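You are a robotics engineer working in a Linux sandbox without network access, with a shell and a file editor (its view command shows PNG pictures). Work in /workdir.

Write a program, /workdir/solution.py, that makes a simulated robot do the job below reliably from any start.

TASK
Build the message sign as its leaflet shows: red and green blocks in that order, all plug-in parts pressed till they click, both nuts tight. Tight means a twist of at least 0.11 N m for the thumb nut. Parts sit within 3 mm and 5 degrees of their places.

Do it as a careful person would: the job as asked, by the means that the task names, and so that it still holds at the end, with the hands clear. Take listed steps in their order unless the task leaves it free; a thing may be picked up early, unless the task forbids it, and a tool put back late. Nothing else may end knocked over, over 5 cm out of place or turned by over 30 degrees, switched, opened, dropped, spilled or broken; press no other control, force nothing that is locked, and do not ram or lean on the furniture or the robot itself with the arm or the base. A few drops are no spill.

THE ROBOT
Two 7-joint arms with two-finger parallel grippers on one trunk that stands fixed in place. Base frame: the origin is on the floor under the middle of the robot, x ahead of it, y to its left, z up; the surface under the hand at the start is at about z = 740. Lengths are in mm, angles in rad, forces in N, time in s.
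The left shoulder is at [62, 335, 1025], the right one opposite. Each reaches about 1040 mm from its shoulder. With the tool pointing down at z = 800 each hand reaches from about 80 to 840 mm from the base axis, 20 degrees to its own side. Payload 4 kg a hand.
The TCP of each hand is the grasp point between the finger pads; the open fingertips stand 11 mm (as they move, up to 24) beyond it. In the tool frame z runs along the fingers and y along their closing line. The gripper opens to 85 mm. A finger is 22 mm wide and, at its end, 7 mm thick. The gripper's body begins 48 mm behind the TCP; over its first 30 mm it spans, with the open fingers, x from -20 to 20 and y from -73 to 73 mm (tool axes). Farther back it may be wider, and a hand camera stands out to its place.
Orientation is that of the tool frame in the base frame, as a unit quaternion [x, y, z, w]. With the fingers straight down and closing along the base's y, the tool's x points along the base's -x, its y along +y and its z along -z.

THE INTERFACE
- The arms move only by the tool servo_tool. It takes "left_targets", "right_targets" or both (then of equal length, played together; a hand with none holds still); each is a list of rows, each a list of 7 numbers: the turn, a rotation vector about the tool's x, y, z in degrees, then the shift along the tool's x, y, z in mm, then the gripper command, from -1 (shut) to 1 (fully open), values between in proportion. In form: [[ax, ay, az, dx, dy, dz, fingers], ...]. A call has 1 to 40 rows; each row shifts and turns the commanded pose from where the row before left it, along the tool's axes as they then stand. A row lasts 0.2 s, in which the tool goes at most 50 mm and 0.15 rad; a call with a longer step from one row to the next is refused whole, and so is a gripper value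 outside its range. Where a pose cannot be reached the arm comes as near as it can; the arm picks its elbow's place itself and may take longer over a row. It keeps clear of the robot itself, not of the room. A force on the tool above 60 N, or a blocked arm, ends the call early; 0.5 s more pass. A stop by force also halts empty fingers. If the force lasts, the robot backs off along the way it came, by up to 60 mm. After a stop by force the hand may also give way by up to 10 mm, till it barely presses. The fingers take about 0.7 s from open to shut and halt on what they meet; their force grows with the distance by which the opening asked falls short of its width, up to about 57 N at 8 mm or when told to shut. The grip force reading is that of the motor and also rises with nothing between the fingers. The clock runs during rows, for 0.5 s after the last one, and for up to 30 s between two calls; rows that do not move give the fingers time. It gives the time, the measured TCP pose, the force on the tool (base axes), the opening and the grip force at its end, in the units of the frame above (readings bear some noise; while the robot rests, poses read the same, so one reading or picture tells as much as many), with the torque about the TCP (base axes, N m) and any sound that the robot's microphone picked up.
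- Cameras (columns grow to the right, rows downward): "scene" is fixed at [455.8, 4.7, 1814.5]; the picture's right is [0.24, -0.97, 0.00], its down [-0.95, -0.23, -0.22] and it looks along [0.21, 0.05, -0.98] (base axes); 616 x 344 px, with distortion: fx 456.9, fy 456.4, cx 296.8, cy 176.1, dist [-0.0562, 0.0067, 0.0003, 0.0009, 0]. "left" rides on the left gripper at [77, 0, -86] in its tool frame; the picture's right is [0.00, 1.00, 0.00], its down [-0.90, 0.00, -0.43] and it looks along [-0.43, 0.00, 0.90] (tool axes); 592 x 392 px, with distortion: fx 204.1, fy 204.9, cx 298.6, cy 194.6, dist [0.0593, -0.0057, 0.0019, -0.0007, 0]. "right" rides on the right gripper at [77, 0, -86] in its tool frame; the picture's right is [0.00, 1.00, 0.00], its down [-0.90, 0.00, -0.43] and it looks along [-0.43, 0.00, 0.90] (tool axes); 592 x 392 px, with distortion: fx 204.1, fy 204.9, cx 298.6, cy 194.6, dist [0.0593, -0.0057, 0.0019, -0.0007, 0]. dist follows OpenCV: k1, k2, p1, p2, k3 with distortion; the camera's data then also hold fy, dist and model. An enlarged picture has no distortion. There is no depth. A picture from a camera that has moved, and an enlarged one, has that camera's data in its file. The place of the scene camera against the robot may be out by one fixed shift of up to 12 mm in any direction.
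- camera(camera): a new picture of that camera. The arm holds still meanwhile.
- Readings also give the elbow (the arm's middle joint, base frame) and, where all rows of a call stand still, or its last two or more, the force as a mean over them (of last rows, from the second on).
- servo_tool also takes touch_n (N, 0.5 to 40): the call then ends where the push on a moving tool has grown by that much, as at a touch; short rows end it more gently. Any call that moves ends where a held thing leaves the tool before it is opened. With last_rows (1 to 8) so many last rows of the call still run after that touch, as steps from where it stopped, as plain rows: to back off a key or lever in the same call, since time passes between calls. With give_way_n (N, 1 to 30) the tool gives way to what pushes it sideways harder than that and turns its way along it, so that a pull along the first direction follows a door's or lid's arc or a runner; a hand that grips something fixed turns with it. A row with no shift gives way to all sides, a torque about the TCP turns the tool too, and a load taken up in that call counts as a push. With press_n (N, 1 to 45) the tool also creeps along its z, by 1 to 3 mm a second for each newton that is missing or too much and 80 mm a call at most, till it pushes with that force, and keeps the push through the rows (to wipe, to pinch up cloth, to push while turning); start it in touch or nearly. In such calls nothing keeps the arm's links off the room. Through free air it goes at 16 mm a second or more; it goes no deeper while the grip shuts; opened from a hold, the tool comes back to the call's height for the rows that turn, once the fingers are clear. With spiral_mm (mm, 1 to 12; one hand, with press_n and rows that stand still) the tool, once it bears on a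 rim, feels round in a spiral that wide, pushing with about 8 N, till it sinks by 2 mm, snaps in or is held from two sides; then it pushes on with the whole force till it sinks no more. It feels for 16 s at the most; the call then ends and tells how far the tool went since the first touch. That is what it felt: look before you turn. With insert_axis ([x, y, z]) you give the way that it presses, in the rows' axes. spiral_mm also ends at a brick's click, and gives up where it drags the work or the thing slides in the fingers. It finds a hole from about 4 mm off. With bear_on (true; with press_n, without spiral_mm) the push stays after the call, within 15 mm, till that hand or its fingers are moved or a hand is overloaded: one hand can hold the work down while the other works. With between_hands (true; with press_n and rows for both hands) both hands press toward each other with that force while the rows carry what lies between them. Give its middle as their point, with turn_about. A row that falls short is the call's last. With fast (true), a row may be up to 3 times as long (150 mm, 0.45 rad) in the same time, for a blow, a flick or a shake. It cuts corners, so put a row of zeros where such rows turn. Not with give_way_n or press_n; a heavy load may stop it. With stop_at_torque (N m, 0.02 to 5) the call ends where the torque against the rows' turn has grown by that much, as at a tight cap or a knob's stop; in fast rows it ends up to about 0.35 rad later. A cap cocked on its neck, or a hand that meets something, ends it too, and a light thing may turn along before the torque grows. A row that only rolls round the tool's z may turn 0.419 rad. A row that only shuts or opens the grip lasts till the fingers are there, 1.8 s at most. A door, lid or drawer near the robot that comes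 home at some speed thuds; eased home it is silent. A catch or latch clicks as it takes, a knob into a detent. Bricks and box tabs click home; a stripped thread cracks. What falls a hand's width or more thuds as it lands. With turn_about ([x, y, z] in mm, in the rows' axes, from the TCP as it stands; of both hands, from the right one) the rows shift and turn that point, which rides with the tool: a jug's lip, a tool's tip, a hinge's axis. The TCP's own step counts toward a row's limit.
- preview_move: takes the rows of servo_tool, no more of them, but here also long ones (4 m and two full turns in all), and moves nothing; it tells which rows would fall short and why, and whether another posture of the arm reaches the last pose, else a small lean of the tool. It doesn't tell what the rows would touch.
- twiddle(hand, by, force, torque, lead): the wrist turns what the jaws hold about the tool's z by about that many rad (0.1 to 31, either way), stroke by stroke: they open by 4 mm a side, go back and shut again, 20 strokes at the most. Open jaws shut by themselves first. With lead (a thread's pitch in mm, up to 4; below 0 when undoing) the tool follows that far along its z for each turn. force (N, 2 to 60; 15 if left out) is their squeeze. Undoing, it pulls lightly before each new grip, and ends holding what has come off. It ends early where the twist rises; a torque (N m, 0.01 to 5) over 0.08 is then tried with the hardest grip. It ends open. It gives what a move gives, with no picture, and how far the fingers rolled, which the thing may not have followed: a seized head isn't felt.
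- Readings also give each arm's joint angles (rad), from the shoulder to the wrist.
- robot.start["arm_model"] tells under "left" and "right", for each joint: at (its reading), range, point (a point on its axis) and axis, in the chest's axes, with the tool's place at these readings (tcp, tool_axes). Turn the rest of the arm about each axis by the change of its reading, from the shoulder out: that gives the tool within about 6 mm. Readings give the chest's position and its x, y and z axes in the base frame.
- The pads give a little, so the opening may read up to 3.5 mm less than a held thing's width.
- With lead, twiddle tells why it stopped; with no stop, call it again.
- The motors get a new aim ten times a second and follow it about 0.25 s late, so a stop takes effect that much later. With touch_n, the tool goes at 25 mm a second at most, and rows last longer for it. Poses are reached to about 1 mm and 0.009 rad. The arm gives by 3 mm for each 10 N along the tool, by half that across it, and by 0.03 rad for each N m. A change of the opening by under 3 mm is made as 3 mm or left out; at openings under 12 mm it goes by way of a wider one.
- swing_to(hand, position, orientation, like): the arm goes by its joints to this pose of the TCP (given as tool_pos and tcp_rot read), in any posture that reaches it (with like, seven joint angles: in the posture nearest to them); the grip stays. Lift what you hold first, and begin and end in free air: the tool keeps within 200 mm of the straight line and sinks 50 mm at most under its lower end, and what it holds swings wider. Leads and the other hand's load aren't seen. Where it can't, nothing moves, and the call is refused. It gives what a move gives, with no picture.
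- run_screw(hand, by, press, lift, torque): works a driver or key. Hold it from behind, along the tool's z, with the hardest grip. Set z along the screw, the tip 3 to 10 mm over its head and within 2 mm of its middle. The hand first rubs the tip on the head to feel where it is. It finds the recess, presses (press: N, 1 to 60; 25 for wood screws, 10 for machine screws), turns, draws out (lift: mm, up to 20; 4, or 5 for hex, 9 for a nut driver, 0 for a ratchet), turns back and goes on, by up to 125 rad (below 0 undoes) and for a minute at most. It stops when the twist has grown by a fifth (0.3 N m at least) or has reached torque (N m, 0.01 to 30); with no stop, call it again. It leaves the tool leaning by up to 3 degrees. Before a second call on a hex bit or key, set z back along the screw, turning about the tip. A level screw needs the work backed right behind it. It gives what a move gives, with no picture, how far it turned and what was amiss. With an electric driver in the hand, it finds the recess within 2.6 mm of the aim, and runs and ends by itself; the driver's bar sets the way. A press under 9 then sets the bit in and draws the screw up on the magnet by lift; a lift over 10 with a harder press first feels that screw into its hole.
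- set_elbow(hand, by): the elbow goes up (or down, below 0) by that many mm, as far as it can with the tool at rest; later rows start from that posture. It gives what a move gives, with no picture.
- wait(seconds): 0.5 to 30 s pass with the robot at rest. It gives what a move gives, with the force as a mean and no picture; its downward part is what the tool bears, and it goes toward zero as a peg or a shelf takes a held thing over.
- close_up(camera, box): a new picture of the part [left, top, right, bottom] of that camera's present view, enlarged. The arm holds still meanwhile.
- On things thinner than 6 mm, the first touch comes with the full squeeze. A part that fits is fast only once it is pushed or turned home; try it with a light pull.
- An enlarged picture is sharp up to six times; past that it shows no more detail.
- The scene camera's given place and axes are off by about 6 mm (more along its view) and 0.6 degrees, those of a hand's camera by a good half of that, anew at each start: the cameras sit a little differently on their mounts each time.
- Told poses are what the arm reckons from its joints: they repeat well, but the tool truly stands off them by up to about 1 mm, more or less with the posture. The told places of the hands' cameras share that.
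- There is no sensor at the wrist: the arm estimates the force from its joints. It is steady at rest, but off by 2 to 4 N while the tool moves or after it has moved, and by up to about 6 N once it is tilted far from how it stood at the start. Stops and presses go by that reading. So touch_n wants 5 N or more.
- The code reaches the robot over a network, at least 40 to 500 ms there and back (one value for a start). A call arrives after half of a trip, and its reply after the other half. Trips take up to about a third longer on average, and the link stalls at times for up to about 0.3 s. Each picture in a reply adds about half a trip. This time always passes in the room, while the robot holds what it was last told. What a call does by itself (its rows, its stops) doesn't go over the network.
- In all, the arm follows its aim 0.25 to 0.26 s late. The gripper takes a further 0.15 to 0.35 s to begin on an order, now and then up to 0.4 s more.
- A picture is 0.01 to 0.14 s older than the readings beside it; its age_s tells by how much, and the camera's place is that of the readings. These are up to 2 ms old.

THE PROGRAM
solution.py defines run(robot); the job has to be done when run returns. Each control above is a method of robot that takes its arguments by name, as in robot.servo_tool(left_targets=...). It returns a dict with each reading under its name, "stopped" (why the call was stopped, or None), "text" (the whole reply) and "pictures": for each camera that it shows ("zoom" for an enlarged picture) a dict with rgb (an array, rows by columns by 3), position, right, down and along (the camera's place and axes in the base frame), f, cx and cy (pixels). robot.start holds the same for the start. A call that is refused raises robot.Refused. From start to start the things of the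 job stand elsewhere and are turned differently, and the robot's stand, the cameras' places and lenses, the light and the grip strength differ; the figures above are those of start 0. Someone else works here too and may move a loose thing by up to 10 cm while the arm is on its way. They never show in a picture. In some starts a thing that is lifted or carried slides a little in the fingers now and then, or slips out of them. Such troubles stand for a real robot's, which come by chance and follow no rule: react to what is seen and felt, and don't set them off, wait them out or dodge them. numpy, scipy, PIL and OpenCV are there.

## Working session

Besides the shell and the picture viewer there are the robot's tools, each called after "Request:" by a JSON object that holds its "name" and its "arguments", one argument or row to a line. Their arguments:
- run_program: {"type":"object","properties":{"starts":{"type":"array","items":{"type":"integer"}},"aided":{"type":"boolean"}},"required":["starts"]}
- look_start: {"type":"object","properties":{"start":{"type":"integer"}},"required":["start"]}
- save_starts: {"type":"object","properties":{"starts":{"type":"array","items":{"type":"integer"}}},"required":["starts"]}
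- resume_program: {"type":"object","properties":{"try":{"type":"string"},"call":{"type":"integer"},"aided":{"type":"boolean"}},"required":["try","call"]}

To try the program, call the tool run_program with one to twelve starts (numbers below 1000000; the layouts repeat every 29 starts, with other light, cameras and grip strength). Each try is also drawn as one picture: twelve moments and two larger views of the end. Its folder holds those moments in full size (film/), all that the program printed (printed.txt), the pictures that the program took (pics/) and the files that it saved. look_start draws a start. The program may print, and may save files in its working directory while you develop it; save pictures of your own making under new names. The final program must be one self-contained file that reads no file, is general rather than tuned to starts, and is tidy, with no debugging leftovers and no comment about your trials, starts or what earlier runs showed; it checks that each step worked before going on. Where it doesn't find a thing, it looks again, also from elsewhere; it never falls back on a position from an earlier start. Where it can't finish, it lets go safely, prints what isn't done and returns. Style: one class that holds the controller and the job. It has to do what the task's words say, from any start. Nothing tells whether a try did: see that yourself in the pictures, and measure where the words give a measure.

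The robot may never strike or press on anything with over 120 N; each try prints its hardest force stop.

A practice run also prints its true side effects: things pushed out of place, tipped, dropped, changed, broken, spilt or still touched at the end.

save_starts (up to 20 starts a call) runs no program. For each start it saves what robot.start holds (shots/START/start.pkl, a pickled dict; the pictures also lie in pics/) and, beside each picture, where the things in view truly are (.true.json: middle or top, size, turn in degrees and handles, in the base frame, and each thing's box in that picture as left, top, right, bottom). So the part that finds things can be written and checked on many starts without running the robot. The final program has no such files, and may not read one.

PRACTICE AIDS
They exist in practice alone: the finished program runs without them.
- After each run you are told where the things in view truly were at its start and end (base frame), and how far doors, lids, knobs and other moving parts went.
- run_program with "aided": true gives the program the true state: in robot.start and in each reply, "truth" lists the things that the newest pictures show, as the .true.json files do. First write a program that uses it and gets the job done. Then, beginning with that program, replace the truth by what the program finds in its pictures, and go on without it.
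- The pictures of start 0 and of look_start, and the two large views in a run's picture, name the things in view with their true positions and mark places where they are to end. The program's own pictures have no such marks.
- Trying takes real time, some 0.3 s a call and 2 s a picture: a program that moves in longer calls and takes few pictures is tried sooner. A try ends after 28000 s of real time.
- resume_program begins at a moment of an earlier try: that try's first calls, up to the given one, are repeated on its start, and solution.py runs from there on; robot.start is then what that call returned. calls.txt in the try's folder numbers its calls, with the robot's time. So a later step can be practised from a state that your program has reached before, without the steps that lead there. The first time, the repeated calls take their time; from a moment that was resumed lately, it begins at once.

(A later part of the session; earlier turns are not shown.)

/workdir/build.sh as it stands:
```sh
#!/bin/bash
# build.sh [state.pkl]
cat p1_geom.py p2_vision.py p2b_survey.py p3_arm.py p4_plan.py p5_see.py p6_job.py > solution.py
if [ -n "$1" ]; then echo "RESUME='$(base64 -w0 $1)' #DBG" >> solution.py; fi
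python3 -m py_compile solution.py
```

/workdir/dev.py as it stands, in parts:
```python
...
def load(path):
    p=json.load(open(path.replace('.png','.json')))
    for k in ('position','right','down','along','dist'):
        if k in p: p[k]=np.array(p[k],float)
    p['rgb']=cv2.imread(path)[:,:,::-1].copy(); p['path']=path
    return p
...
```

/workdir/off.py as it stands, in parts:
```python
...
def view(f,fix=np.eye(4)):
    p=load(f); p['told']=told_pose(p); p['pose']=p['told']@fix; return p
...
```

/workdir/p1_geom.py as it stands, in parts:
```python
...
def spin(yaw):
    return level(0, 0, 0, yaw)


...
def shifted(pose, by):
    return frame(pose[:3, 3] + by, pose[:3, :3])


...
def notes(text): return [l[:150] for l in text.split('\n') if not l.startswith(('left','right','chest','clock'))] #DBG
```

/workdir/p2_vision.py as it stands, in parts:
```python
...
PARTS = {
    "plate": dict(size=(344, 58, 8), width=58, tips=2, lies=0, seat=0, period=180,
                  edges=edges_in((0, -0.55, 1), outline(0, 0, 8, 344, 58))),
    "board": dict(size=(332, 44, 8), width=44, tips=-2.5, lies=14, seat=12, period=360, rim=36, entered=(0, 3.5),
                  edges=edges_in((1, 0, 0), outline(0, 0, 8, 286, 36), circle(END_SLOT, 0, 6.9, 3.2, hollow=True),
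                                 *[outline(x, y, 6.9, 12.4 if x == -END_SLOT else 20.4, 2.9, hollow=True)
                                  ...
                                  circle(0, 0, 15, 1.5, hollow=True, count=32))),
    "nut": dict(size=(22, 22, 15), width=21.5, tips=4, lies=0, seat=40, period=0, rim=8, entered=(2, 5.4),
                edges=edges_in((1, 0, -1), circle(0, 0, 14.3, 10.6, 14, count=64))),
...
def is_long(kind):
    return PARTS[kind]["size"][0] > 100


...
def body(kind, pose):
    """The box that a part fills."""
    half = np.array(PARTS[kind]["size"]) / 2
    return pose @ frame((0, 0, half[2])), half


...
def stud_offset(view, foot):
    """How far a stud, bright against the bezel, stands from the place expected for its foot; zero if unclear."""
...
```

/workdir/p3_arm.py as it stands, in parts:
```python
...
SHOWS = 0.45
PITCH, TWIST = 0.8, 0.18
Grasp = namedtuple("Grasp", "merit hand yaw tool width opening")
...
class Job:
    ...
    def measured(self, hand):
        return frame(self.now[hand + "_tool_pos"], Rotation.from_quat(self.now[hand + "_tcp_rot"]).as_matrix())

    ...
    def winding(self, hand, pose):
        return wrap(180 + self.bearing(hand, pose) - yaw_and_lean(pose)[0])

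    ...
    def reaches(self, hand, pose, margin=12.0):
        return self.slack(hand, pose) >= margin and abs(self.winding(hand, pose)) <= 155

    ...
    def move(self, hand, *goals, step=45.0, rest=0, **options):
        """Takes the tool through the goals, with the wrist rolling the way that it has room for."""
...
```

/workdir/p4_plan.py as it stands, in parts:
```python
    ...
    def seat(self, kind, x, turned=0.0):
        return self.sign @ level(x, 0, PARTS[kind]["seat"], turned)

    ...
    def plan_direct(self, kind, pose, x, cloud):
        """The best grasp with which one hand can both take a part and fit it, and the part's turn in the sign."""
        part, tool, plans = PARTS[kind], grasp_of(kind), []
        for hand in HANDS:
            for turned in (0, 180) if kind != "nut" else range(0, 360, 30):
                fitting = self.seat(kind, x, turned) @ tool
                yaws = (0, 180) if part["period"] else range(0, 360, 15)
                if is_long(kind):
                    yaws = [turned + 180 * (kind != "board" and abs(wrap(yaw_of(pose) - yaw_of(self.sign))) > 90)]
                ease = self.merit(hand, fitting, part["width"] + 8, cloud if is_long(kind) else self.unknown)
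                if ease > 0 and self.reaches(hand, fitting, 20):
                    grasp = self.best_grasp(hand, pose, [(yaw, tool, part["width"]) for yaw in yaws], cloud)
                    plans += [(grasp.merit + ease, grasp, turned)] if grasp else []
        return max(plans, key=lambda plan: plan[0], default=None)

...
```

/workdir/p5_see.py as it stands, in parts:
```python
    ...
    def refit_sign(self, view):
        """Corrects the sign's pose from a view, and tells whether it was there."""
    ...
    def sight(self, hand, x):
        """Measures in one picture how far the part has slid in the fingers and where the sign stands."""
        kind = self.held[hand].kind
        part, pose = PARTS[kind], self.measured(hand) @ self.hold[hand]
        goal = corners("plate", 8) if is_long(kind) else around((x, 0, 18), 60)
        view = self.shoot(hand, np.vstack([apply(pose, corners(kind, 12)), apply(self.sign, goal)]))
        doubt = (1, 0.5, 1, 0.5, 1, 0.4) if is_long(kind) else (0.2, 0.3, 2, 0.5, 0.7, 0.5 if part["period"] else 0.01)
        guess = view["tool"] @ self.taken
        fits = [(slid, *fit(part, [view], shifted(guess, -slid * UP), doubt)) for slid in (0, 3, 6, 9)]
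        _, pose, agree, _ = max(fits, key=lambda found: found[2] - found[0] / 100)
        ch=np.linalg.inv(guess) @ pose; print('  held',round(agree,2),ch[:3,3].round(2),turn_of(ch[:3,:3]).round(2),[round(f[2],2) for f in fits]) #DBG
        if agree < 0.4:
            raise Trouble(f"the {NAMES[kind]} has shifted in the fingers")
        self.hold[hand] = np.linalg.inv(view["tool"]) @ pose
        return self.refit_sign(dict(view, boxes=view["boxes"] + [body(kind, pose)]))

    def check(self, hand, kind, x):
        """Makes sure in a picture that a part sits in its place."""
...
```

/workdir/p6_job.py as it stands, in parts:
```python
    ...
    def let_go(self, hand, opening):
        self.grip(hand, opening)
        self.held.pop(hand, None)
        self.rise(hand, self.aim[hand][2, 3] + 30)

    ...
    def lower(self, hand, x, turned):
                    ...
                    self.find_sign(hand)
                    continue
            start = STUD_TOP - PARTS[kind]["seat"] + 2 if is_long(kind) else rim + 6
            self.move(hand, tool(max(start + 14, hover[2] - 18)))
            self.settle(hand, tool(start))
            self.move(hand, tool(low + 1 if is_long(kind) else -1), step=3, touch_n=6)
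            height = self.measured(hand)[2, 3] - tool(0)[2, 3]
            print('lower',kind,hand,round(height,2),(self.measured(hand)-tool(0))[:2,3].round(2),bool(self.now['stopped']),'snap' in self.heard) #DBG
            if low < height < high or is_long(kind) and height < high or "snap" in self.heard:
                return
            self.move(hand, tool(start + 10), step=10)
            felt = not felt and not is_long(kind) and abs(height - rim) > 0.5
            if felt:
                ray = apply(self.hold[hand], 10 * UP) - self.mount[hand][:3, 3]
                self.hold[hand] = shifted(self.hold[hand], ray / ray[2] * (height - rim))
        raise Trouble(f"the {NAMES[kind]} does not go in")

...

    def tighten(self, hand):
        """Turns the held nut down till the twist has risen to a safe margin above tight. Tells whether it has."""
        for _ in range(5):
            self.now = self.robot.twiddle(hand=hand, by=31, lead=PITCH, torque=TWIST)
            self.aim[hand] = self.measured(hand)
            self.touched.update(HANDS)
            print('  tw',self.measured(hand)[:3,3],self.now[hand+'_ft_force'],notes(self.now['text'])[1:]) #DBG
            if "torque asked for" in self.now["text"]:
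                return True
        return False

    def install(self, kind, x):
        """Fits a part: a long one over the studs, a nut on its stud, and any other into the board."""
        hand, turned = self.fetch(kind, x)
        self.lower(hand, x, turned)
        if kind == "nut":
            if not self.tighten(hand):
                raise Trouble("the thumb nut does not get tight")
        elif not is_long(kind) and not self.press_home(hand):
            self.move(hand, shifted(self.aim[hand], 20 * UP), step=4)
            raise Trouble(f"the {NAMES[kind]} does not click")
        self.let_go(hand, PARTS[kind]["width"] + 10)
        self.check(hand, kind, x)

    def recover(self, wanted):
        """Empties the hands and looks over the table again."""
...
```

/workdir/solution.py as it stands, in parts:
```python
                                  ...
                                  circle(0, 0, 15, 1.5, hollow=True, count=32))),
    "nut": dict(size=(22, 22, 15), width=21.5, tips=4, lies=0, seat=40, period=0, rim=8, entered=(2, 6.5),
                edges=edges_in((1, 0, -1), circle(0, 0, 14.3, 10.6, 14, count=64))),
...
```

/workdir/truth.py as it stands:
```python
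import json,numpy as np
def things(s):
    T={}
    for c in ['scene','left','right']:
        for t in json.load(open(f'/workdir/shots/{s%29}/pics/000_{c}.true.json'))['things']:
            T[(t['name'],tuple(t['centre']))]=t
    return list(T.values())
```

View /workdir/tmp/m.png

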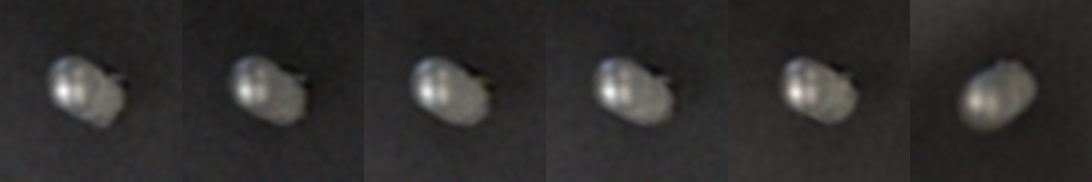

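```bash
cd /workdir && python3 - <<'EOF'
def sub(f,a,b):
    s=open(f).read(); assert s.count(a)==1,(f,a,s.count(a)); open(f,'w').write(s.replace(a,b))
sub('p5_see.py','''        return self.refit_sign(dict(view, boxes=view["boxes"] + [body(kind, pose)]))
''','''        found = self.refit_sign(dict(view, boxes=view["boxes"] + [body(kind, pose)]))
        if found and kind == "nut":
            self.sign = shifted(self.sign, stud_offset(view, self.seat(kind, x)[:3, 3]))
        return found
''')
sub('p4_plan.py','''                if ease > 0 and self.reaches(hand, fitting, 20):
''','''                if ease > 0 and self.reaches(hand, fitting, 20) and (kind != "nut" or self.winding(hand, fitting) < 0):
''')
sub('p2_vision.py','entered=(2, 5.4)','entered=(2, 6.5)')
sub('p6_job.py','''            if low < height < high or is_long(kind) and height < high or "snap" in self.heard:
                return
            self.move(hand, tool(start + 10), step=10)
            felt = not felt and not is_long(kind) and abs(height - rim) > 0.5
''','''            entered = low < height < high or is_long(kind) and height < high or "snap" in self.heard
            if entered and (kind != "nut" or self.start_thread(hand, x)):
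                return
            self.move(hand, tool(start + 10), step=10)
            felt = not felt and not entered and not is_long(kind) and abs(height - rim) > 1
''')
sub('p6_job.py','''    def tighten(self, hand):''','''    def start_thread(self, hand, x):
        """Gives the held nut its first turn under a light push, and tells whether the thread took it.
        If not, the nut is turned back, free to be lifted."""
        nut, tool = self.aim[hand] @ self.hold[hand], np.linalg.inv(self.hold[hand])
        arc = [nut @ spin(-yaw) @ tool for yaw in range(0, 151, 30)]
        self.move(hand, *arc[1:], press_n=5)
        height = (self.measured(hand) @ self.hold[hand] - self.seat("nut", x))[2, 3]
        print('  thread',round(height,2),self.now[hand+'_ft_force'],notes(self.heard)) #DBG
        if height < THREAD:
            return True
        self.move(hand, *arc[-2::-1])
        return False

    def tighten(self, hand):''')
sub('p6_job.py','''            if "torque asked for" in self.now["text"]:
                return True
        return False
''','''            if "nothing" in self.now["text"] or "torque asked for" in self.now["text"]:
                break
        return "torque asked for" in self.now["text"]
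''')
sub('p6_job.py','''        self.let_go(hand, PARTS[kind]["width"] + 10)
        self.check(hand, kind, x)
''','''        self.let_go(hand, PARTS[kind]["width"] + 10)
        if kind == "nut" or is_long(kind):
            self.check(hand, kind, x)
''')
sub('p3_arm.py','PITCH, TWIST = 0.8, 0.18','PITCH, THREAD, TWIST = 0.8, 5.1, 0.18')
EOF
./build.sh runs/025_start2/state_648.pkl
```

```text
(no output)
```

Request:
{"name": "resume_program", "arguments": {
  "try": "025_start2",
  "call": 648
}}

```text
start 2: the program ran to its end; ended at 1287 s after 62 calls; force stops 1, the hardest at 60 N; side effects: none; picture: runs/026_start2/film.png
truly, at the start (base frame, mm): sign back plate middle [644.0, 0.0, 764.0], turned -90.0 degrees; driver board middle [466.0, 205.0, 758.0], turned -96.0 degrees; sign surround middle [480.0, -215.0, 752.0], turned -90.0 degrees; sign window middle [728.0, 175.0, 755.0], turned -90.0 degrees; sign bezel middle [732.0, -195.0, 756.0], turned -91.0 degrees; green dot matrix block middle [627.0, 279.0, 747.0], turned -174.0 degrees; red dot matrix block middle [598.0, 342.0, 747.0], turned 55.0 degrees; red dot matrix block middle [413.0, -233.0, 747.0], turned 79.0 degrees; green dot matrix block middle [453.0, -470.0, 747.0], turned 97.0 degrees; red dot matrix block middle [563.0, 225.0, 747.0], turned 1.0 degrees; red dot matrix block middle [631.0, 209.0, 747.0], turned -5.0 degrees; controller card middle [559.0, -336.0, 747.0], turned 83.0 degrees; buzzer middle [700.0, -450.0, 748.0], turned 150.0 degrees; thumb nut middle [544.0, -133.0, 747.0], turned -177.0 degrees; thumb nut middle [631.0, -267.0, 747.0], turned -143.0 degrees; parts rest middle [466.0, 205.0, 747.0], turned -96.0 degrees
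truly, at the end (base frame, mm): sign back plate middle [644.0, 0.0, 764.0], turned -90.0 degrees; driver board middle [644.0, 0.0, 756.0], turned -90.0 degrees; sign surround middle [644.0, 0.0, 760.0], turned -90.0 degrees; sign window middle [644.0, 1.0, 773.0], turned -90.0 degrees; sign bezel middle [644.0, 0.0, 777.0], turned -90.0 degrees; green dot matrix block middle [645.0, 97.0, 762.0], turned 90.0 degrees; red dot matrix block middle [644.0, -97.0, 762.0], turned 90.0 degrees; red dot matrix block middle [644.0, -58.0, 762.0], turned 90.0 degrees; green dot matrix block middle [644.0, -19.0, 762.0], turned -90.0 degrees; red dot matrix block middle [645.0, 58.0, 762.0], turned -90.0 degrees; red dot matrix block middle [644.0, 19.0, 762.0], turned -90.0 degrees; controller card middle [644.0, -132.0, 762.0], turned 90.0 degrees; thumb nut middle [644.0, 158.0, 787.0], turned -154.0 degrees; thumb nut middle [643.0, -158.0, 787.0], turned -131.0 degrees; power lead middle [569.0, -575.0, 743.0]; power plug middle [664.0, -527.0, 747.0], turned -90.0 degrees
== step nut 158 t 854 call 0
  locate nut 0.84 0.7 [ 544.  -132.9  739.9] -0.0
  locate nut 0.83 0.77 [ 544.3 -133.1  739.9] 0.0
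pick nut left 10.0 0 [ 0.1 -0.3 -0.2] None
  taken 0.92 [-0.46 -0.15 -0.02] [ 0.01  0.01 -0.  ]
  held 0.63 [-0.01 -0.02 -0.06] [ 0.    0.01 -0.  ] [0.63, 0.63, 0.0, 0.0]
  sign 0.82 [644.48   0.48 739.98] 89.63 [0.14 0.3  0.27]
  stud 38.76 [-0.43 -0.25  0.  ]
lower nut left 4.96 [-0.49 -0.1 ] True False
  thread 4.46 [-1.6, 0.1, 5.5] ['stops so far: 1, the hardest at 60 N']
  tw [645.3 158.1 811.1] [-0.3, -0.1, 1.2] ['fingers rolled: 13.439', 'strokes: 5']
  tw [644.3 158.2 809.1] [-0.2, 2.4, -1.7] ['fingers rolled: 15.708', 'strokes: 6']
  tw [644.5 158.5 808.4] [-1.3, 1.2, -0.1] ['fingers rolled: 5.603', 'strokes: 4', 'stopped: the twist at the wrist rose to the torque asked for']
  CHECK nut 0.94 [-0.21 -0.21 -0.61] [-0.   -0.12  0.  ]
== step nut -158 t 1062 call 29
  locate nut 0.83 0.69 [ 631.3 -266.   739.9] -0.0
  locate nut 0.84 0.67 [ 631.  -266.6  739.9] -0.0
pick nut right 10.0 0 [ 0.2 -0.1  0.1] None
  taken 0.9 [-0.57 -0.3  -0.01] [0.01 0.   0.  ]
  held 0.86 [-0.01  0.   -0.22] [-0.    0.01 -0.  ] [0.86, 0.86, 0.12, 0.0]
  sign 0.76 [644.06   0.69 739.97] 89.72 [0.13 0.29 0.28]
  stud 35.32 [-0.08 -0.4  -0.  ]
lower nut right 4.32 [-0.19 -0.3 ] True False
  thread 3.72 [-2.6, -1.7, 2.8] ['stops so far: 1, the hardest at 60 N']
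  tw [ 643.2 -158.   810.5] [0.2, -0.6, 1.3] ['fingers rolled: 13.439', 'strokes: 5']
  tw [ 642.7 -158.   808.6] [0.7, 0.2, 0.9] ['fingers rolled: 15.708', 'strokes: 6']
  tw [ 643.  -157.9  807.3] [0.2, 0.1, 0.9] ['fingers rolled: 6.283', 'strokes: 5', 'stopped: the twist at the wrist rose to the torque asked for']
  CHECK nut 0.86 [-0.19  0.76 -0.85] [0.13 0.18 0.  ]
The sign is built.
```

```bash
cd /workdir && ./build.sh && cat > rep.sh <<'EOF'
#!/bin/bash
# rep.sh runs/NNN : short report
for d in $1*; do echo "#### $d"; grep -E "Looking|Stopped|built|SHORT|refused|Trace|Error|calib few|drag|Blocks" $d/printed.txt | cut -c1-200; done
EOF
chmod +x rep.sh
```

```text
(no output)
```

Request:
{"name": "run_program", "arguments": {
  "starts": [0,3,10,22]
}}

```text
start 0: the program ran to its end; ended at 1330 s after 549 calls; force stops 0; side effects: none; picture: runs/027_start0/film.png
truly, at the start (base frame, mm): sign back plate middle [665.0, -13.0, 764.0], turned -83.0 degrees; driver board middle [503.0, 236.0, 758.0], turned -92.0 degrees; sign surround middle [488.0, -163.0, 752.0], turned -90.0 degrees; sign window middle [791.0, 254.0, 755.0], turned -100.0 degrees; sign bezel middle [784.0, -171.0, 756.0], turned -90.0 degrees; green dot matrix block middle [595.0, 409.0, 747.0], turned 109.0 degrees; red dot matrix block middle [676.0, 381.0, 747.0], turned -37.0 degrees; red dot matrix block middle [570.0, -224.0, 747.0], turned -148.0 degrees; green dot matrix block middle [603.0, -322.0, 747.0], turned -35.0 degrees; red dot matrix block middle [600.0, 216.0, 747.0], turned -115.0 degrees; red dot matrix block middle [631.0, 282.0, 747.0], turned -91.0 degrees; controller card middle [543.0, -418.0, 747.0], turned 74.0 degrees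; buzzer middle [548.0, -4.0, 748.0], turned 95.0 degrees; thumb nut middle [854.0, -69.0, 747.0], turned 180.0 degrees; thumb nut middle [692.0, -428.0, 747.0], turned -108.0 degrees; parts rest middle [503.0, 236.0, 747.0], turned -92.0 degrees
truly, at the end (base frame, mm): sign back plate middle [667.0, -13.0, 764.0], turned -83.0 degrees; driver board middle [667.0, -14.0, 756.0], turned -83.0 degrees; sign surround middle [667.0, -13.0, 760.0], turned -83.0 degrees; sign window middle [667.0, -13.0, 773.0], turned -83.0 degrees; sign bezel middle [667.0, -13.0, 777.0], turned -83.0 degrees; green dot matrix block middle [655.0, 83.0, 762.0], turned 97.0 degrees; red dot matrix block middle [678.0, -110.0, 762.0], turned 97.0 degrees; red dot matrix block middle [664.0, 6.0, 762.0], turned -83.0 degrees; green dot matrix block middle [669.0, -33.0, 762.0], turned 97.0 degrees; red dot matrix block middle [660.0, 44.0, 762.0], turned 97.0 degrees; red dot matrix block middle [674.0, -71.0, 762.0], turned -83.0 degrees; buzzer middle [651.0, 118.0, 762.0], turned 42.0 degrees; thumb nut middle [648.0, 144.0, 787.0], turned 161.0 degrees; thumb nut middle [685.0, -170.0, 787.0], turned -97.0 degrees; power lead middle [619.0, -525.0, 743.0]; power plug middle [714.0, -477.0, 747.0], turned -90.0 degrees
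lse
  CHECK window 0.62 [ 0.41 -0.01 -0.85] [-0.04 -0.27  0.  ]
== step bezel 0 t 782 call 431
  locate bezel 0.75 0.94 [ 784.7 -170.4  753.5] 90.02
  locate rest 0.81 0.96 [ 785.  -170.8  739.9] 89.99
drag right True [-0.3 -0.4 -0.7]
    None 10.1 [1.7, 0.5, 1.8]
  locate bezel 0.73 0.84 [ 767.1 -174.2  753.7] 89.41
  locate bezel 0.72 0.97 [ 767.6 -174.6  754.1] 89.45
pick bezel right 8.3 0 [ 0.  -0.6 -0.8] None
  taken 0.83 [-0.58  0.07 -0.  ] [-0.    0.01  0.21]
  held 0.72 [ 0.14  0.06 -0.22] [0.   0.33 0.05] [0.72, 0.59, 0.45, 0.35]
  sign 1.0 [667.55 -13.66 740.  ] 96.79 [0.21 0.27 0.3 ]
lower bezel right 3.25 [-0.11  0.29] False False
  CHECK bezel 0.85 [ 0.52  0.34 -0.27] [-0.03  0.01 -0.01]
== step nut 158 t 841 call 465
  locate nut 0.86 0.78 [854.3 -69.1 740. ] -0.0
  locate nut 0.86 0.75 [854.1 -69.4 740. ] -0.0
pick nut right 7.6 35 [-0.3  0.1 -0.8] None
  taken 0.74 [ 0.2   0.47 -0.02] [-0.02 -0.   -0.  ]
  locate nut 0.82 0.91 [560.6   0.1 739.9] -30.0
  locate nut 0.85 0.69 [560.1   0.1 739.8] -30.0
pick nut left 10.0 0 [-0.2 -0.   0.1] None
  taken 0.79 [-0.67  0.13 -0.02] [-0.    0.01  0.  ]
  held 0.88 [-0.04  0.07  0.3 ] [-0.02 -0.02 -0.  ] [0.88, 0.88, 0.0, 0.0]
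  sign 0.81 [667.16 -13.3  739.85] 96.86 [0.13 0.33 0.28]
  stud 37.52 [-0.23  0.34  0.  ]
   settle [ 0.66 -0.28  0.61] [-0.11 -0.01 -0.21]
lower nut left 4.91 [-0.14  0.22] True False
  thread 4.81 [-1.0, 1.1, 3.5] []
  tw [648.3 144.  811. ] [-0.2, 0.2, 0.6] ['strokes: 5']
  tw [648.  144.3 809.6] [-0.6, -0.3, 1.0] ['strokes: 6']
  tw [648.2 144.3 809.1] [0.0, 0.3, -1.3] ['strokes: 4', 'stopped: the twist at the wrist rose to the torque asked for']
  CHECK nut 0.97 [ 0.05 -0.35 -1.02] [-0.1  -0.09  0.  ]
== step nut -158 t 1100 call 516
  locate nut 0.82 0.78 [ 692.9 -427.8  739.9] 0.0
  locate nut 0.84 0.91 [ 692.9 -427.8  739.9] 0.0
pick nut right 10.0 0 [0.6 0.2 0.7] None
  taken 0.87 [-0.83  0.34 -0.02] [-0. -0.  0.]
  held 0.62 [-0.01  0.13 -0.14] [-0.04  0.02 -0.  ] [0.62, 0.6, 0.0, 0.0]
  sign 0.76 [667.31 -13.29 739.9 ] 96.77 [0.14 0.31 0.28]
  stud 39.36 [-0.22 -0.09  0.  ]
lower nut right 4.9 [-0.38  0.31] True False
  thread 4.71 [-1.3, 1.5, 4.1] []
  tw [ 685.3 -170.3  811.8] [-0.9, 2.0, 0.9] ['strokes: 5']
  tw [ 685.7 -170.   809.7] [0.1, 0.4, 1.3] ['strokes: 6']
  tw [ 685.5 -170.1  808.8] [-0.2, 1.1, 0.6] ['strokes: 4', 'stopped: the twist at the wrist rose to the torque asked for']
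  CHECK nut 0.92 [ 0.07 -0.52 -0.52] [ 0.04 -0.1   0.  ]
The sign is built.

start 3: the program ran to its end; ended at 1114 s after 532 calls; force stops 0; side effects: none; picture: runs/027_start3/film.png
truly, at the start (base frame, mm): sign back plate middle [679.0, -19.0, 764.0], turned -93.0 degrees; driver board middle [501.0, 181.0, 758.0], turned -89.0 degrees; sign surround middle [490.0, -225.0, 752.0], turned -86.0 degrees; sign window middle [778.0, 190.0, 755.0], turned -90.0 degrees; sign bezel middle [777.0, -215.0, 756.0], turned -89.0 degrees; green dot matrix block middle [704.0, 281.0, 747.0], turned 80.0 degrees; red dot matrix block middle [575.0, 335.0, 747.0], turned -13.0 degrees; red dot matrix block middle [602.0, -336.0, 747.0], turned 34.0 degrees; green dot matrix block middle [699.0, -404.0, 747.0], turned -7.0 degrees; red dot matrix block middle [652.0, 341.0, 747.0], turned 83.0 degrees; red dot matrix block middle [589.0, 214.0, 747.0], turned 170.0 degrees; controller card middle [569.0, -109.0, 747.0], turned 69.0 degrees; buzzer middle [613.0, -58.0, 748.0], turned -6.0 degrees; thumb nut middle [620.0, -240.0, 747.0], turned -34.0 degrees; thumb nut middle [924.0, -262.0, 747.0], turned 99.0 degrees; parts rest middle [501.0, 181.0, 747.0], turned -89.0 degrees
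truly, at the end (base frame, mm): sign back plate middle [679.0, -19.0, 764.0], turned -94.0 degrees; driver board middle [679.0, -18.0, 756.0], turned -94.0 degrees; sign surround middle [679.0, -19.0, 760.0], turned -94.0 degrees; sign window middle [678.0, -19.0, 773.0], turned -93.0 degrees; sign bezel middle [679.0, -19.0, 777.0], turned -94.0 degrees; green dot matrix block middle [685.0, 78.0, 762.0], turned -94.0 degrees; red dot matrix block middle [680.0, 1.0, 762.0], turned -94.0 degrees; red dot matrix block middle [675.0, -77.0, 762.0], turned 86.0 degrees; green dot matrix block middle [678.0, -38.0, 762.0], turned 86.0 degrees; red dot matrix block middle [673.0, -115.0, 762.0], turned 86.0 degrees; red dot matrix block middle [683.0, 40.0, 762.0], turned 86.0 degrees; controller card middle [671.0, -150.0, 762.0], turned 86.0 degrees; buzzer middle [687.0, 113.0, 762.0], turned -70.0 degrees; thumb nut middle [688.0, 139.0, 787.0], turned -60.0 degrees; thumb nut middle [669.0, -176.0, 787.0], turned 77.0 degrees; power lead middle [619.0, -575.0, 743.0]
] True False
  CHECK window 0.75 [ 0.31  0.48 -0.25] [-0.02 -0.01  0.03]
== step bezel 0 t 590 call 405
  locate bezel 0.75 0.94 [ 777.1 -215.1  753.6] 90.71
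  locate bezel 0.74 0.83 [ 776.9 -214.8  754. ] 90.68
pick bezel right 8.0 0 [-0.3  0.1  0.9] None
  taken 0.79 [ 0.76 -0.14 -0.  ] [-0.    0.   -0.06]
  held 0.75 [-0.07 -0.01  0.03] [-0.01  0.03  0.01] [0.75, 0.62, 0.37, 0.36]
  sign 1.0 [679.75 -18.86 740.  ] 86.52 [0.22 0.29 0.3 ]
lower bezel right 3.3 [-0.38 -0.26] False False
  CHECK bezel 0.86 [0.95 0.82 0.54] [ 0.19  0.04 -0.14]
== step nut 158 t 625 call 429
  locate nut 0.83 0.73 [ 620.1 -239.4  739.9] -0.0
  locate nut 0.84 0.83 [ 619.6 -239.5  739.9] -0.0
pick nut right 9.9 0 [-0.3  0.1 -0.5] None
  taken 0.73 [-0.14 -0.39 -0.01] [0.01 0.01 0.  ]
  locate nut 0.84 0.81 [560.6   0.8 739.9] -30.0
  locate nut 0.85 0.73 [560.5   0.2 739.8] -30.0
pick nut left 10.0 0 [-0.3 -0.4 -0.2] None
  taken 0.74 [-0.33  0.35 -0.03] [-0.02  0.01 -0.  ]
  held 0.6 [-0.02 -0.05  0.08] [0.02 0.   0.  ] [0.6, 0.6, 0.0, 0.0]
  sign 0.81 [679.51 -18.42 739.99] 86.5 [0.14 0.33 0.28]
  stud 36.84 [-0.73  0.08  0.  ]
lower nut left 5.17 [ 0.19 -0.07] True False
  thread 4.88 [3.0, 1.4, 4.4] []
  tw [689.1 138.8 811. ] [0.1, 0.9, 1.4] ['strokes: 5']
  tw [688.8 139.5 808.5] [-0.2, 1.8, 0.6] ['strokes: 6']
  tw [687.8 139.  806.7] [-0.3, 1.4, 1.5] ['strokes: 4', 'stopped: the twist at the wrist rose to the torque asked for']
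  CHECK nut 0.89 [-0.03 -0.88 -0.83] [ 0.15 -0.27  0.  ]
== step nut -158 t 859 call 478
  locate nut 0.82 0.77 [ 921.8 -262.3  739.9] -0.0
  locate nut 0.85 0.69 [ 923.2 -260.9  739.9] 0.0
pick nut right 7.6 35 [ 0.4 -0.   0.6] None
  taken 0.58 [ 0.77 -0.45 -0.01] [ 0.02  0.   -0.  ]
  locate nut 0.84 0.77 [560.3   1.1 739.9] -0.0
  locate nut 0.82 0.89 [559.8   1.2 740. ] -0.0
pick nut right 10.0 0 [-0.2 -0.2  0.1] None
  taken 0.86 [-0.54 -0.25 -0.01] [ 0.01  0.   -0.  ]
  held 0.84 [-0.02  0.02  0.16] [-0.01 -0.01 -0.  ] [0.84, 0.84, 0.0, 0.0]
  sign 0.77 [679.18 -17.77 740.03] 86.48 [0.14 0.32 0.28]
  stud 37.800000000000004 [-0.14 -0.11  0.  ]
lower nut right 4.69 [ 0.16 -0.98] True False
  thread 4.39 [-1.6, -0.7, 4.8] []
  tw [ 668.5 -176.5  810.4] [-0.5, 0.8, -0.6] ['strokes: 6']
  tw [ 668.9 -175.9  808.6] [0.2, 1.1, -0.5] ['strokes: 6']
  tw [ 668.8 -176.4  807.8] [-0.4, 0.1, 0.6] ['strokes: 4', 'stopped: the twist at the wrist rose to the torque asked for']
  CHECK nut 0.97 [-0.14  0.04  0.75] [ 0.    0.08 -0.  ]
The sign is built.

start 10: the program ran to its end; ended at 347 s after 146 calls; force stops 0; side effects: none; picture: runs/027_start10/film.png
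truly, at the start (base frame, mm): sign back plate middle [740.0, -92.0, 764.0], turned -90.0 degrees; driver board middle [580.0, 126.0, 758.0], turned -101.0 degrees; sign surround middle [558.0, -307.0, 752.0], turned -96.0 degrees; sign window middle [828.0, 125.0, 755.0], turned -90.0 degrees; sign bezel middle [828.0, -265.0, 756.0], turned -90.0 degrees; green dot matrix block middle [731.0, 218.0, 747.0], turned -170.0 degrees; red dot matrix block middle [738.0, 134.0, 747.0], turned -44.0 degrees; red dot matrix block middle [734.0, -426.0, 747.0], turned 98.0 degrees; green dot matrix block middle [735.0, -316.0, 747.0], turned -72.0 degrees; red dot matrix block middle [755.0, 321.0, 747.0], turned 72.0 degrees; red dot matrix block middle [679.0, 314.0, 747.0], turned -73.0 degrees; controller card middle [725.0, -528.0, 747.0], turned 85.0 degrees; buzzer middle [527.0, -91.0, 748.0], turned -47.0 degrees; thumb nut middle [542.0, -534.0, 747.0], turned -180.0 degrees; thumb nut middle [654.0, -231.0, 747.0], turned 113.0 degrees; parts rest middle [580.0, 126.0, 747.0], turned -101.0 degrees
truly, at the end (base frame, mm): sign back plate middle [740.0, -92.0, 764.0], turned -90.0 degrees; driver board middle [580.0, 126.0, 758.0], turned -101.0 degrees; sign surround middle [558.0, -307.0, 752.0], turned -96.0 degrees; sign window middle [828.0, 125.0, 755.0], turned -90.0 degrees; sign bezel middle [828.0, -265.0, 756.0], turned -90.0 degrees; green dot matrix block middle [731.0, 218.0, 747.0], turned -170.0 degrees; red dot matrix block middle [738.0, 134.0, 747.0], turned -44.0 degrees; red dot matrix block middle [734.0, -426.0, 747.0], turned 98.0 degrees; green dot matrix block middle [735.0, -316.0, 747.0], turned -72.0 degrees; red dot matrix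 block middle [755.0, 321.0, 747.0], turned 72.0 degrees; red dot matrix block middle [679.0, 314.0, 747.0], turned -73.0 degrees; controller card middle [725.0, -528.0, 747.0], turned 85.0 degrees; buzzer middle [527.0, -91.0, 748.0], turned -47.0 degrees; thumb nut middle [542.0, -534.0, 747.0], turned -180.0 degrees; thumb nut middle [654.0, -231.0, 747.0], turned 113.0 degrees; power lead middle [669.0, -625.0, 743.0]
', 654, -232, 0), ('nut', 542, -534, 0)]
== step plate 0 t 130 call 62
  locate plate 0.71 0.98 [741.  -91.9 739.6] 90.37
Looking again: there is no room to work.
stock [('surround', 556, -308, 84), ('plate', 739, -94, 90), ('board', 579, 124, 78), ('rest', 579, 124, 78), ('bezel', 824, -266, 90), ('rest', 824, -266, 90), ('window', 826, 124, 90), ('rest', 826, 124, 90), ('red', 679, 314, 18), ('red', 738, 134, 48), ('red', 733, -427, 6), ('red', 756, 321, 72), ('green', 733, -316, 18), ('green', 733, 218, 12), ('card', 724, -528, 84), ('buzzer', 526, -90, 0), ('nut', 654, -232, 0), ('nut', 542, -534, 0)]
  locate plate 0.7 0.97 [741.  -91.9 739.6] 90.36
Looking again: there is no room to work.
stock [('surround', 559, -306, 84), ('plate', 739, -94, 90), ('board', 579, 124, 78), ('rest', 579, 124, 78), ('bezel', 824, -266, 90), ('rest', 824, -266, 90), ('window', 826, 124, 90), ('rest', 826, 124, 90), ('red', 739, 134, 48), ('red', 680, 315, 18), ('red', 756, 321, 72), ('red', 734, -427, 6), ('green', 734, -317, 18), ('green', 733, 219, 12), ('card', 723, -528, 84), ('buzzer', 526, -92, 0), ('nut', 654, -232, 0), ('nut', 542, -534, 0)]
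  locate plate 0.69 0.97 [741.1 -92.  739.6] 90.36
Looking again: there is no room to work.
stock [('surround', 559, -306, 84), ('plate', 739, -91, 90), ('board', 579, 126, 78), ('rest', 579, 126, 78), ('bezel', 824, -264, 90), ('rest', 824, -264, 90), ('window', 826, 124, 90), ('rest', 826, 124, 90), ('red', 733, -426, 6), ('red', 756, 321, 72), ('red', 738, 134, 48), ('red', 680, 315, 18), ('green', 735, -315, 18), ('green', 732, 218, 12), ('card', 724, -528, 84), ('buzzer', 526, -90, 0), ('nut', 654, -232, 0), ('nut', 542, -534, 0)]
  locate plate 0.7 0.97 [741.4 -91.9 739.5] 90.36
Looking again: there is no room to work.
stock [('surround', 556, -308, 84), ('plate', 739, -94, 90), ('board', 579, 124, 78), ('rest', 579, 124, 78), ('bezel', 824, -266, 90), ('rest', 824, -266, 90), ('window', 826, 124, 90), ('rest', 826, 124, 90), ('red', 680, 315, 18), ('red', 738, 134, 48), ('red', 733, -426, 6), ('red', 756, 321, 72), ('green', 734, -316, 18), ('green', 732, 217, 12), ('card', 724, -528, 84), ('buzzer', 526, -90, 0), ('nut', 654, -232, 0), ('nut', 542, -534, 0)]
  locate plate 0.7 0.97 [741.2 -91.8 739.5] 90.38
Stopped: there is no room to work. Not done: back plate, driver board, green block, red block, red block, green block, red block, red block, buzzer, controller card, surround, window, bezel, thumb nut, thumb nut.

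start 22: the program ran to its end; ended at 365 s after 146 calls; force stops 0; side effects: none; picture: runs/027_start22/film.png
truly, at the start (base frame, mm): sign back plate middle [727.0, -59.0, 764.0], turned -90.0 degrees; driver board middle [554.0, 102.0, 758.0], turned -91.0 degrees; sign surround middle [558.0, -263.0, 752.0], turned -88.0 degrees; sign window middle [870.0, 136.0, 755.0], turned -80.0 degrees; sign bezel middle [884.0, -253.0, 756.0], turned -86.0 degrees; green dot matrix block middle [737.0, 167.0, 747.0], turned 170.0 degrees; red dot matrix block middle [635.0, 178.0, 747.0], turned -100.0 degrees; red dot matrix block middle [644.0, -346.0, 747.0], turned 55.0 degrees; green dot matrix block middle [732.0, -282.0, 747.0], turned 150.0 degrees; red dot matrix block middle [722.0, 225.0, 747.0], turned 4.0 degrees; red dot matrix block middle [654.0, 264.0, 747.0], turned 102.0 degrees; controller card middle [715.0, -518.0, 747.0], turned 71.0 degrees; buzzer middle [624.0, -475.0, 748.0], turned 31.0 degrees; thumb nut middle [739.0, -458.0, 747.0], turned 103.0 degrees; thumb nut middle [623.0, -154.0, 747.0], turned -163.0 degrees; parts rest middle [554.0, 102.0, 747.0], turned -91.0 degrees
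truly, at the end (base frame, mm): sign back plate middle [727.0, -59.0, 764.0], turned -90.0 degrees; driver board middle [554.0, 102.0, 758.0], turned -91.0 degrees; sign surround middle [558.0, -263.0, 752.0], turned -88.0 degrees; sign window middle [870.0, 136.0, 755.0], turned -80.0 degrees; sign bezel middle [884.0, -253.0, 756.0], turned -86.0 degrees; green dot matrix block middle [737.0, 167.0, 747.0], turned 170.0 degrees; red dot matrix block middle [635.0, 178.0, 747.0], turned -100.0 degrees; red dot matrix block middle [644.0, -346.0, 747.0], turned 55.0 degrees; green dot matrix block middle [732.0, -282.0, 747.0], turned 150.0 degrees; red dot matrix block middle [722.0, 225.0, 747.0], turned 4.0 degrees; red dot matrix block middle [654.0, 264.0, 747.0], turned 102.0 degrees; controller card middle [715.0, -518.0, 747.0], turned 71.0 degrees; buzzer middle [624.0, -475.0, 748.0], turned 31.0 degrees; thumb nut middle [739.0, -458.0, 747.0], turned 103.0 degrees; thumb nut middle [623.0, -154.0, 747.0], turned -163.0 degrees; power lead middle [669.0, -625.0, 743.0]
), ('nut', 626, -154, 0)]
== step plate 0 t 132 call 62
  locate plate 0.74 0.82 [725.8 -61.6 739.8] 89.47
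Looking again: there is no room to work.
stock [('surround', 559, -264, 92), ('plate', 726, -61, 90), ('board', 554, 102, 90), ('rest', 554, 102, 90), ('bezel', 882, -254, 94), ('rest', 882, -254, 94), ('window', 869, 134, 101), ('rest', 869, 134, 101), ('red', 720, 223, 6), ('red', 653, 263, 12), ('red', 645, -347, 54), ('red', 633, 177, 78), ('green', 735, -282, 60), ('green', 737, 165, 78), ('card', 717, -518, 72), ('buzzer', 626, -474, 0), ('nut', 626, -154, 0), ('nut', 742, -458, 0)]
  locate plate 0.74 0.97 [726.3 -61.5 739.8] 89.48
Looking again: there is no room to work.
stock [('surround', 559, -264, 92), ('plate', 726, -61, 90), ('board', 554, 102, 90), ('rest', 554, 102, 90), ('bezel', 882, -251, 94), ('rest', 882, -251, 94), ('window', 869, 134, 101), ('rest', 869, 134, 101), ('red', 720, 223, 6), ('red', 633, 177, 78), ('red', 645, -346, 54), ('red', 653, 263, 12), ('green', 735, -282, 60), ('green', 737, 165, 78), ('card', 718, -518, 72), ('buzzer', 626, -474, 0), ('nut', 742, -458, 0), ('nut', 626, -154, 0)]
  locate plate 0.75 0.98 [726.1 -61.2 739.7] 89.48
Looking again: there is no room to work.
stock [('surround', 559, -264, 92), ('plate', 726, -61, 90), ('board', 554, 102, 90), ('rest', 554, 102, 90), ('bezel', 882, -251, 94), ('rest', 882, -251, 94), ('window', 869, 134, 101), ('rest', 869, 134, 101), ('red', 721, 223, 6), ('red', 634, 177, 78), ('red', 653, 263, 12), ('red', 645, -347, 54), ('green', 735, -282, 60), ('green', 736, 166, 78), ('card', 718, -518, 72), ('buzzer', 626, -476, 0), ('nut', 742, -458, 0), ('nut', 626, -154, 0)]
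  locate plate 0.75 0.98 [726.  -61.5 739.7] 89.49
Looking again: there is no room to work.
stock [('surround', 559, -264, 92), ('plate', 726, -61, 90), ('board', 554, 102, 90), ('rest', 554, 102, 90), ('bezel', 882, -254, 94), ('rest', 882, -254, 94), ('window', 869, 134, 101), ('rest', 869, 134, 101), ('red', 720, 224, 6), ('red', 653, 263, 12), ('red', 646, -346, 54), ('red', 633, 177, 78), ('green', 735, -282, 60), ('green', 737, 165, 78), ('card', 717, -518, 72), ('buzzer', 626, -474, 0), ('nut', 742, -458, 0), ('nut', 626, -154, 0)]
  locate plate 0.74 0.82 [726.1 -61.7 739.8] 89.48
Stopped: there is no room to work. Not done: back plate, driver board, green block, red block, red block, green block, red block, red block, buzzer, controller card, surround, window, bezel, thumb nut, thumb nut.
```

```bash
cd /workdir && cat tmp/plan.py; ls shots | wc -l; ls shots/10 shots/10/pics; python3 -c "
import json;d=json.load(open('shots/10/pics/000_scene.true.json'));print([ (t['name'],t.get('middle'),t.get('size')) for t in (d if isinstance(d,list) else d['things'])][14:])"
```

```text
import sys,pickle,time; sys.path.insert(0,'/workdir')
exec(''.join(open('/workdir/'+f).read() for f in ('p1_geom.py','p2_vision.py','p2b_survey.py','p3_arm.py','p4_plan.py')))
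from truth import things
np.set_printoptions(suppress=True,precision=0,linewidth=170)
N={'red':'red dot','green':'green dot','card':'controller','buzzer':'buzzer','nut':'thumb','surround':'sign sur','plate':'sign back','board':'driver','bezel':'sign bez','window':'sign win'}
class R: pass
for s in map(int,sys.argv[1:]) if sys.argv[1:] else range(29):
    r=R(); r.start=pickle.load(open(f'/workdir/shots/{s}/start.pkl','rb')); j=Job(r); t0=time.time()
    unk=[np.zeros((0,3))]; rests={}
    for t in things(s):
        k=next((k for k,v in N.items() if t['name'].startswith(v) and 'holder' not in t['name']),None)
        if 'holder' in t['name']: unk.append(apply(level(*t['centre'][:2],736,0),TOPS['red']*[.8,.8,1]))
        if not k: continue
        th=Thing(k,level(*t['centre'][:2],740+PARTS[k]['lies'],t['yaw']+180*is_long(k)*(t['yaw']<0))); j.things.append(th)
        if PARTS[k]['lies']: rests[k]=Thing('rest',shifted(th.pose,-14*UP)); j.things.append(rests[k])
    edge=min(t.pose[0,3] for t in j.things)-35
    unk.append(level_grid((300,-700),(edge,600),750,8).reshape(-1,3)); j.unknown=np.vstack(unk)
    of=lambda k:[t for t in j.things if t.kind==k]
    out=[]; pl=of('plate')[0]
    try: p=j.plan_plate(pl)
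    except Trouble: print(s,'NO PLATE'); continue
    if p: out.append(f'plate{p[1][:2,3]-pl.pose[:2,3]}'); pl.pose=p[1]@spin(-p[0].yaw)
    j.sign=pl.pose; j.things.remove(pl); j.built.append(('plate',0))
    for k,x in [('board',0),*zip(['green','red','red','green','red','red'],SLOTS),('buzzer',132),('card',-132),('surround',0),('window',0),('bezel',0),('nut',STUD),('nut',-STUD)]:
        plans=[(j.plan_direct(k,t.pose,x,j.cloud(t)),t) for t in of(k)]
        ok=[(p,t) for p,t in plans if p]
        if ok:
            p,t=max(ok,key=lambda q:q[0][0])
            if p[1].merit<4: out.append(f'{k}~{p[1].merit:.1f}')
        elif is_long(k):
            t=of(k)[0]; q=k in rests and j.plan_pull(t,rests[k],j.cloud(t,rests[k]))
            if not q and k in rests: q=j.plan_pull(t,rests[k],j.cloud(t,rests[k],*of('nut'))); out.append('NUT-IN-WAY')
            out.append(f'{k}:pull{q[2][:2]}L{lean_of(q[1]):.0f}' if q else f'{k}:FAIL')
        else:
            qs=[(j.plan_shift(t,lambda pose,cloud:j.plan_direct(k,pose,x,cloud)),t) for t in of(k)]; qs=[q for q in qs if q[0]]
            if qs: q,t=max(qs,key=lambda q:q[0][0].merit); out.append(f'{k}:shift L{lean_of(q[0].tool):.0f}')
            else: out.append(f'{k}:FAIL'); t=of(k)[0]
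        j.things.remove(t); j.built.append((k,x))
    print(s,' '.join(out),round(time.time()-t0))
    if len(sys.argv)==2:
        t=Thing('bezel',shifted(rests['bezel'].pose,14*UP)); j.built=[b for b in j.built if b[0] not in('bezel','nut')]; cloud=j.cloud(rests['bezel'])
        for x in range(-70,-120,-8):
            sh=np.array([x,0,0]); p=j.plan_direct('bezel',shifted(t.pose,sh),0,cloud)
            rp=shifted(rests['bezel'].pose,sh)
            print(x,p and (p[1].hand,p[1].yaw,round(j.slack(p[1].hand,shifted(t.pose,sh)@spin(p[1].yaw)@p[1].tool))),clearance(cloud,rp,[((0,0,10),(110,36,10)),((0,0,17),(172,29,3))]),[(h,round(lean_of(T)),round(clearance(cloud,rp@T,hand_boxes(24)))) for h,T in j.rail_grasps(rests['bezel'])])
        for h in HANDS:
            for tu in (0,180): f=j.seat('bezel',0,tu)@grasp_of('bezel'); print(h,tu,j.slack(h,f),j.winding(h,f),clearance(cloud,f,hand_boxes(66)))
29
shots/10:
pics
start.pkl

shots/10/pics:
000_left.json
000_left.png
000_left.true.json
000_right.json
000_right.png
000_right.true.json
000_scene.json
000_scene.png
000_scene.true.json
[('thumb nut', None, [22.0, 22.0, 15.0]), ('parts rest', None, [220.0, 72.0, 14.0])]
```

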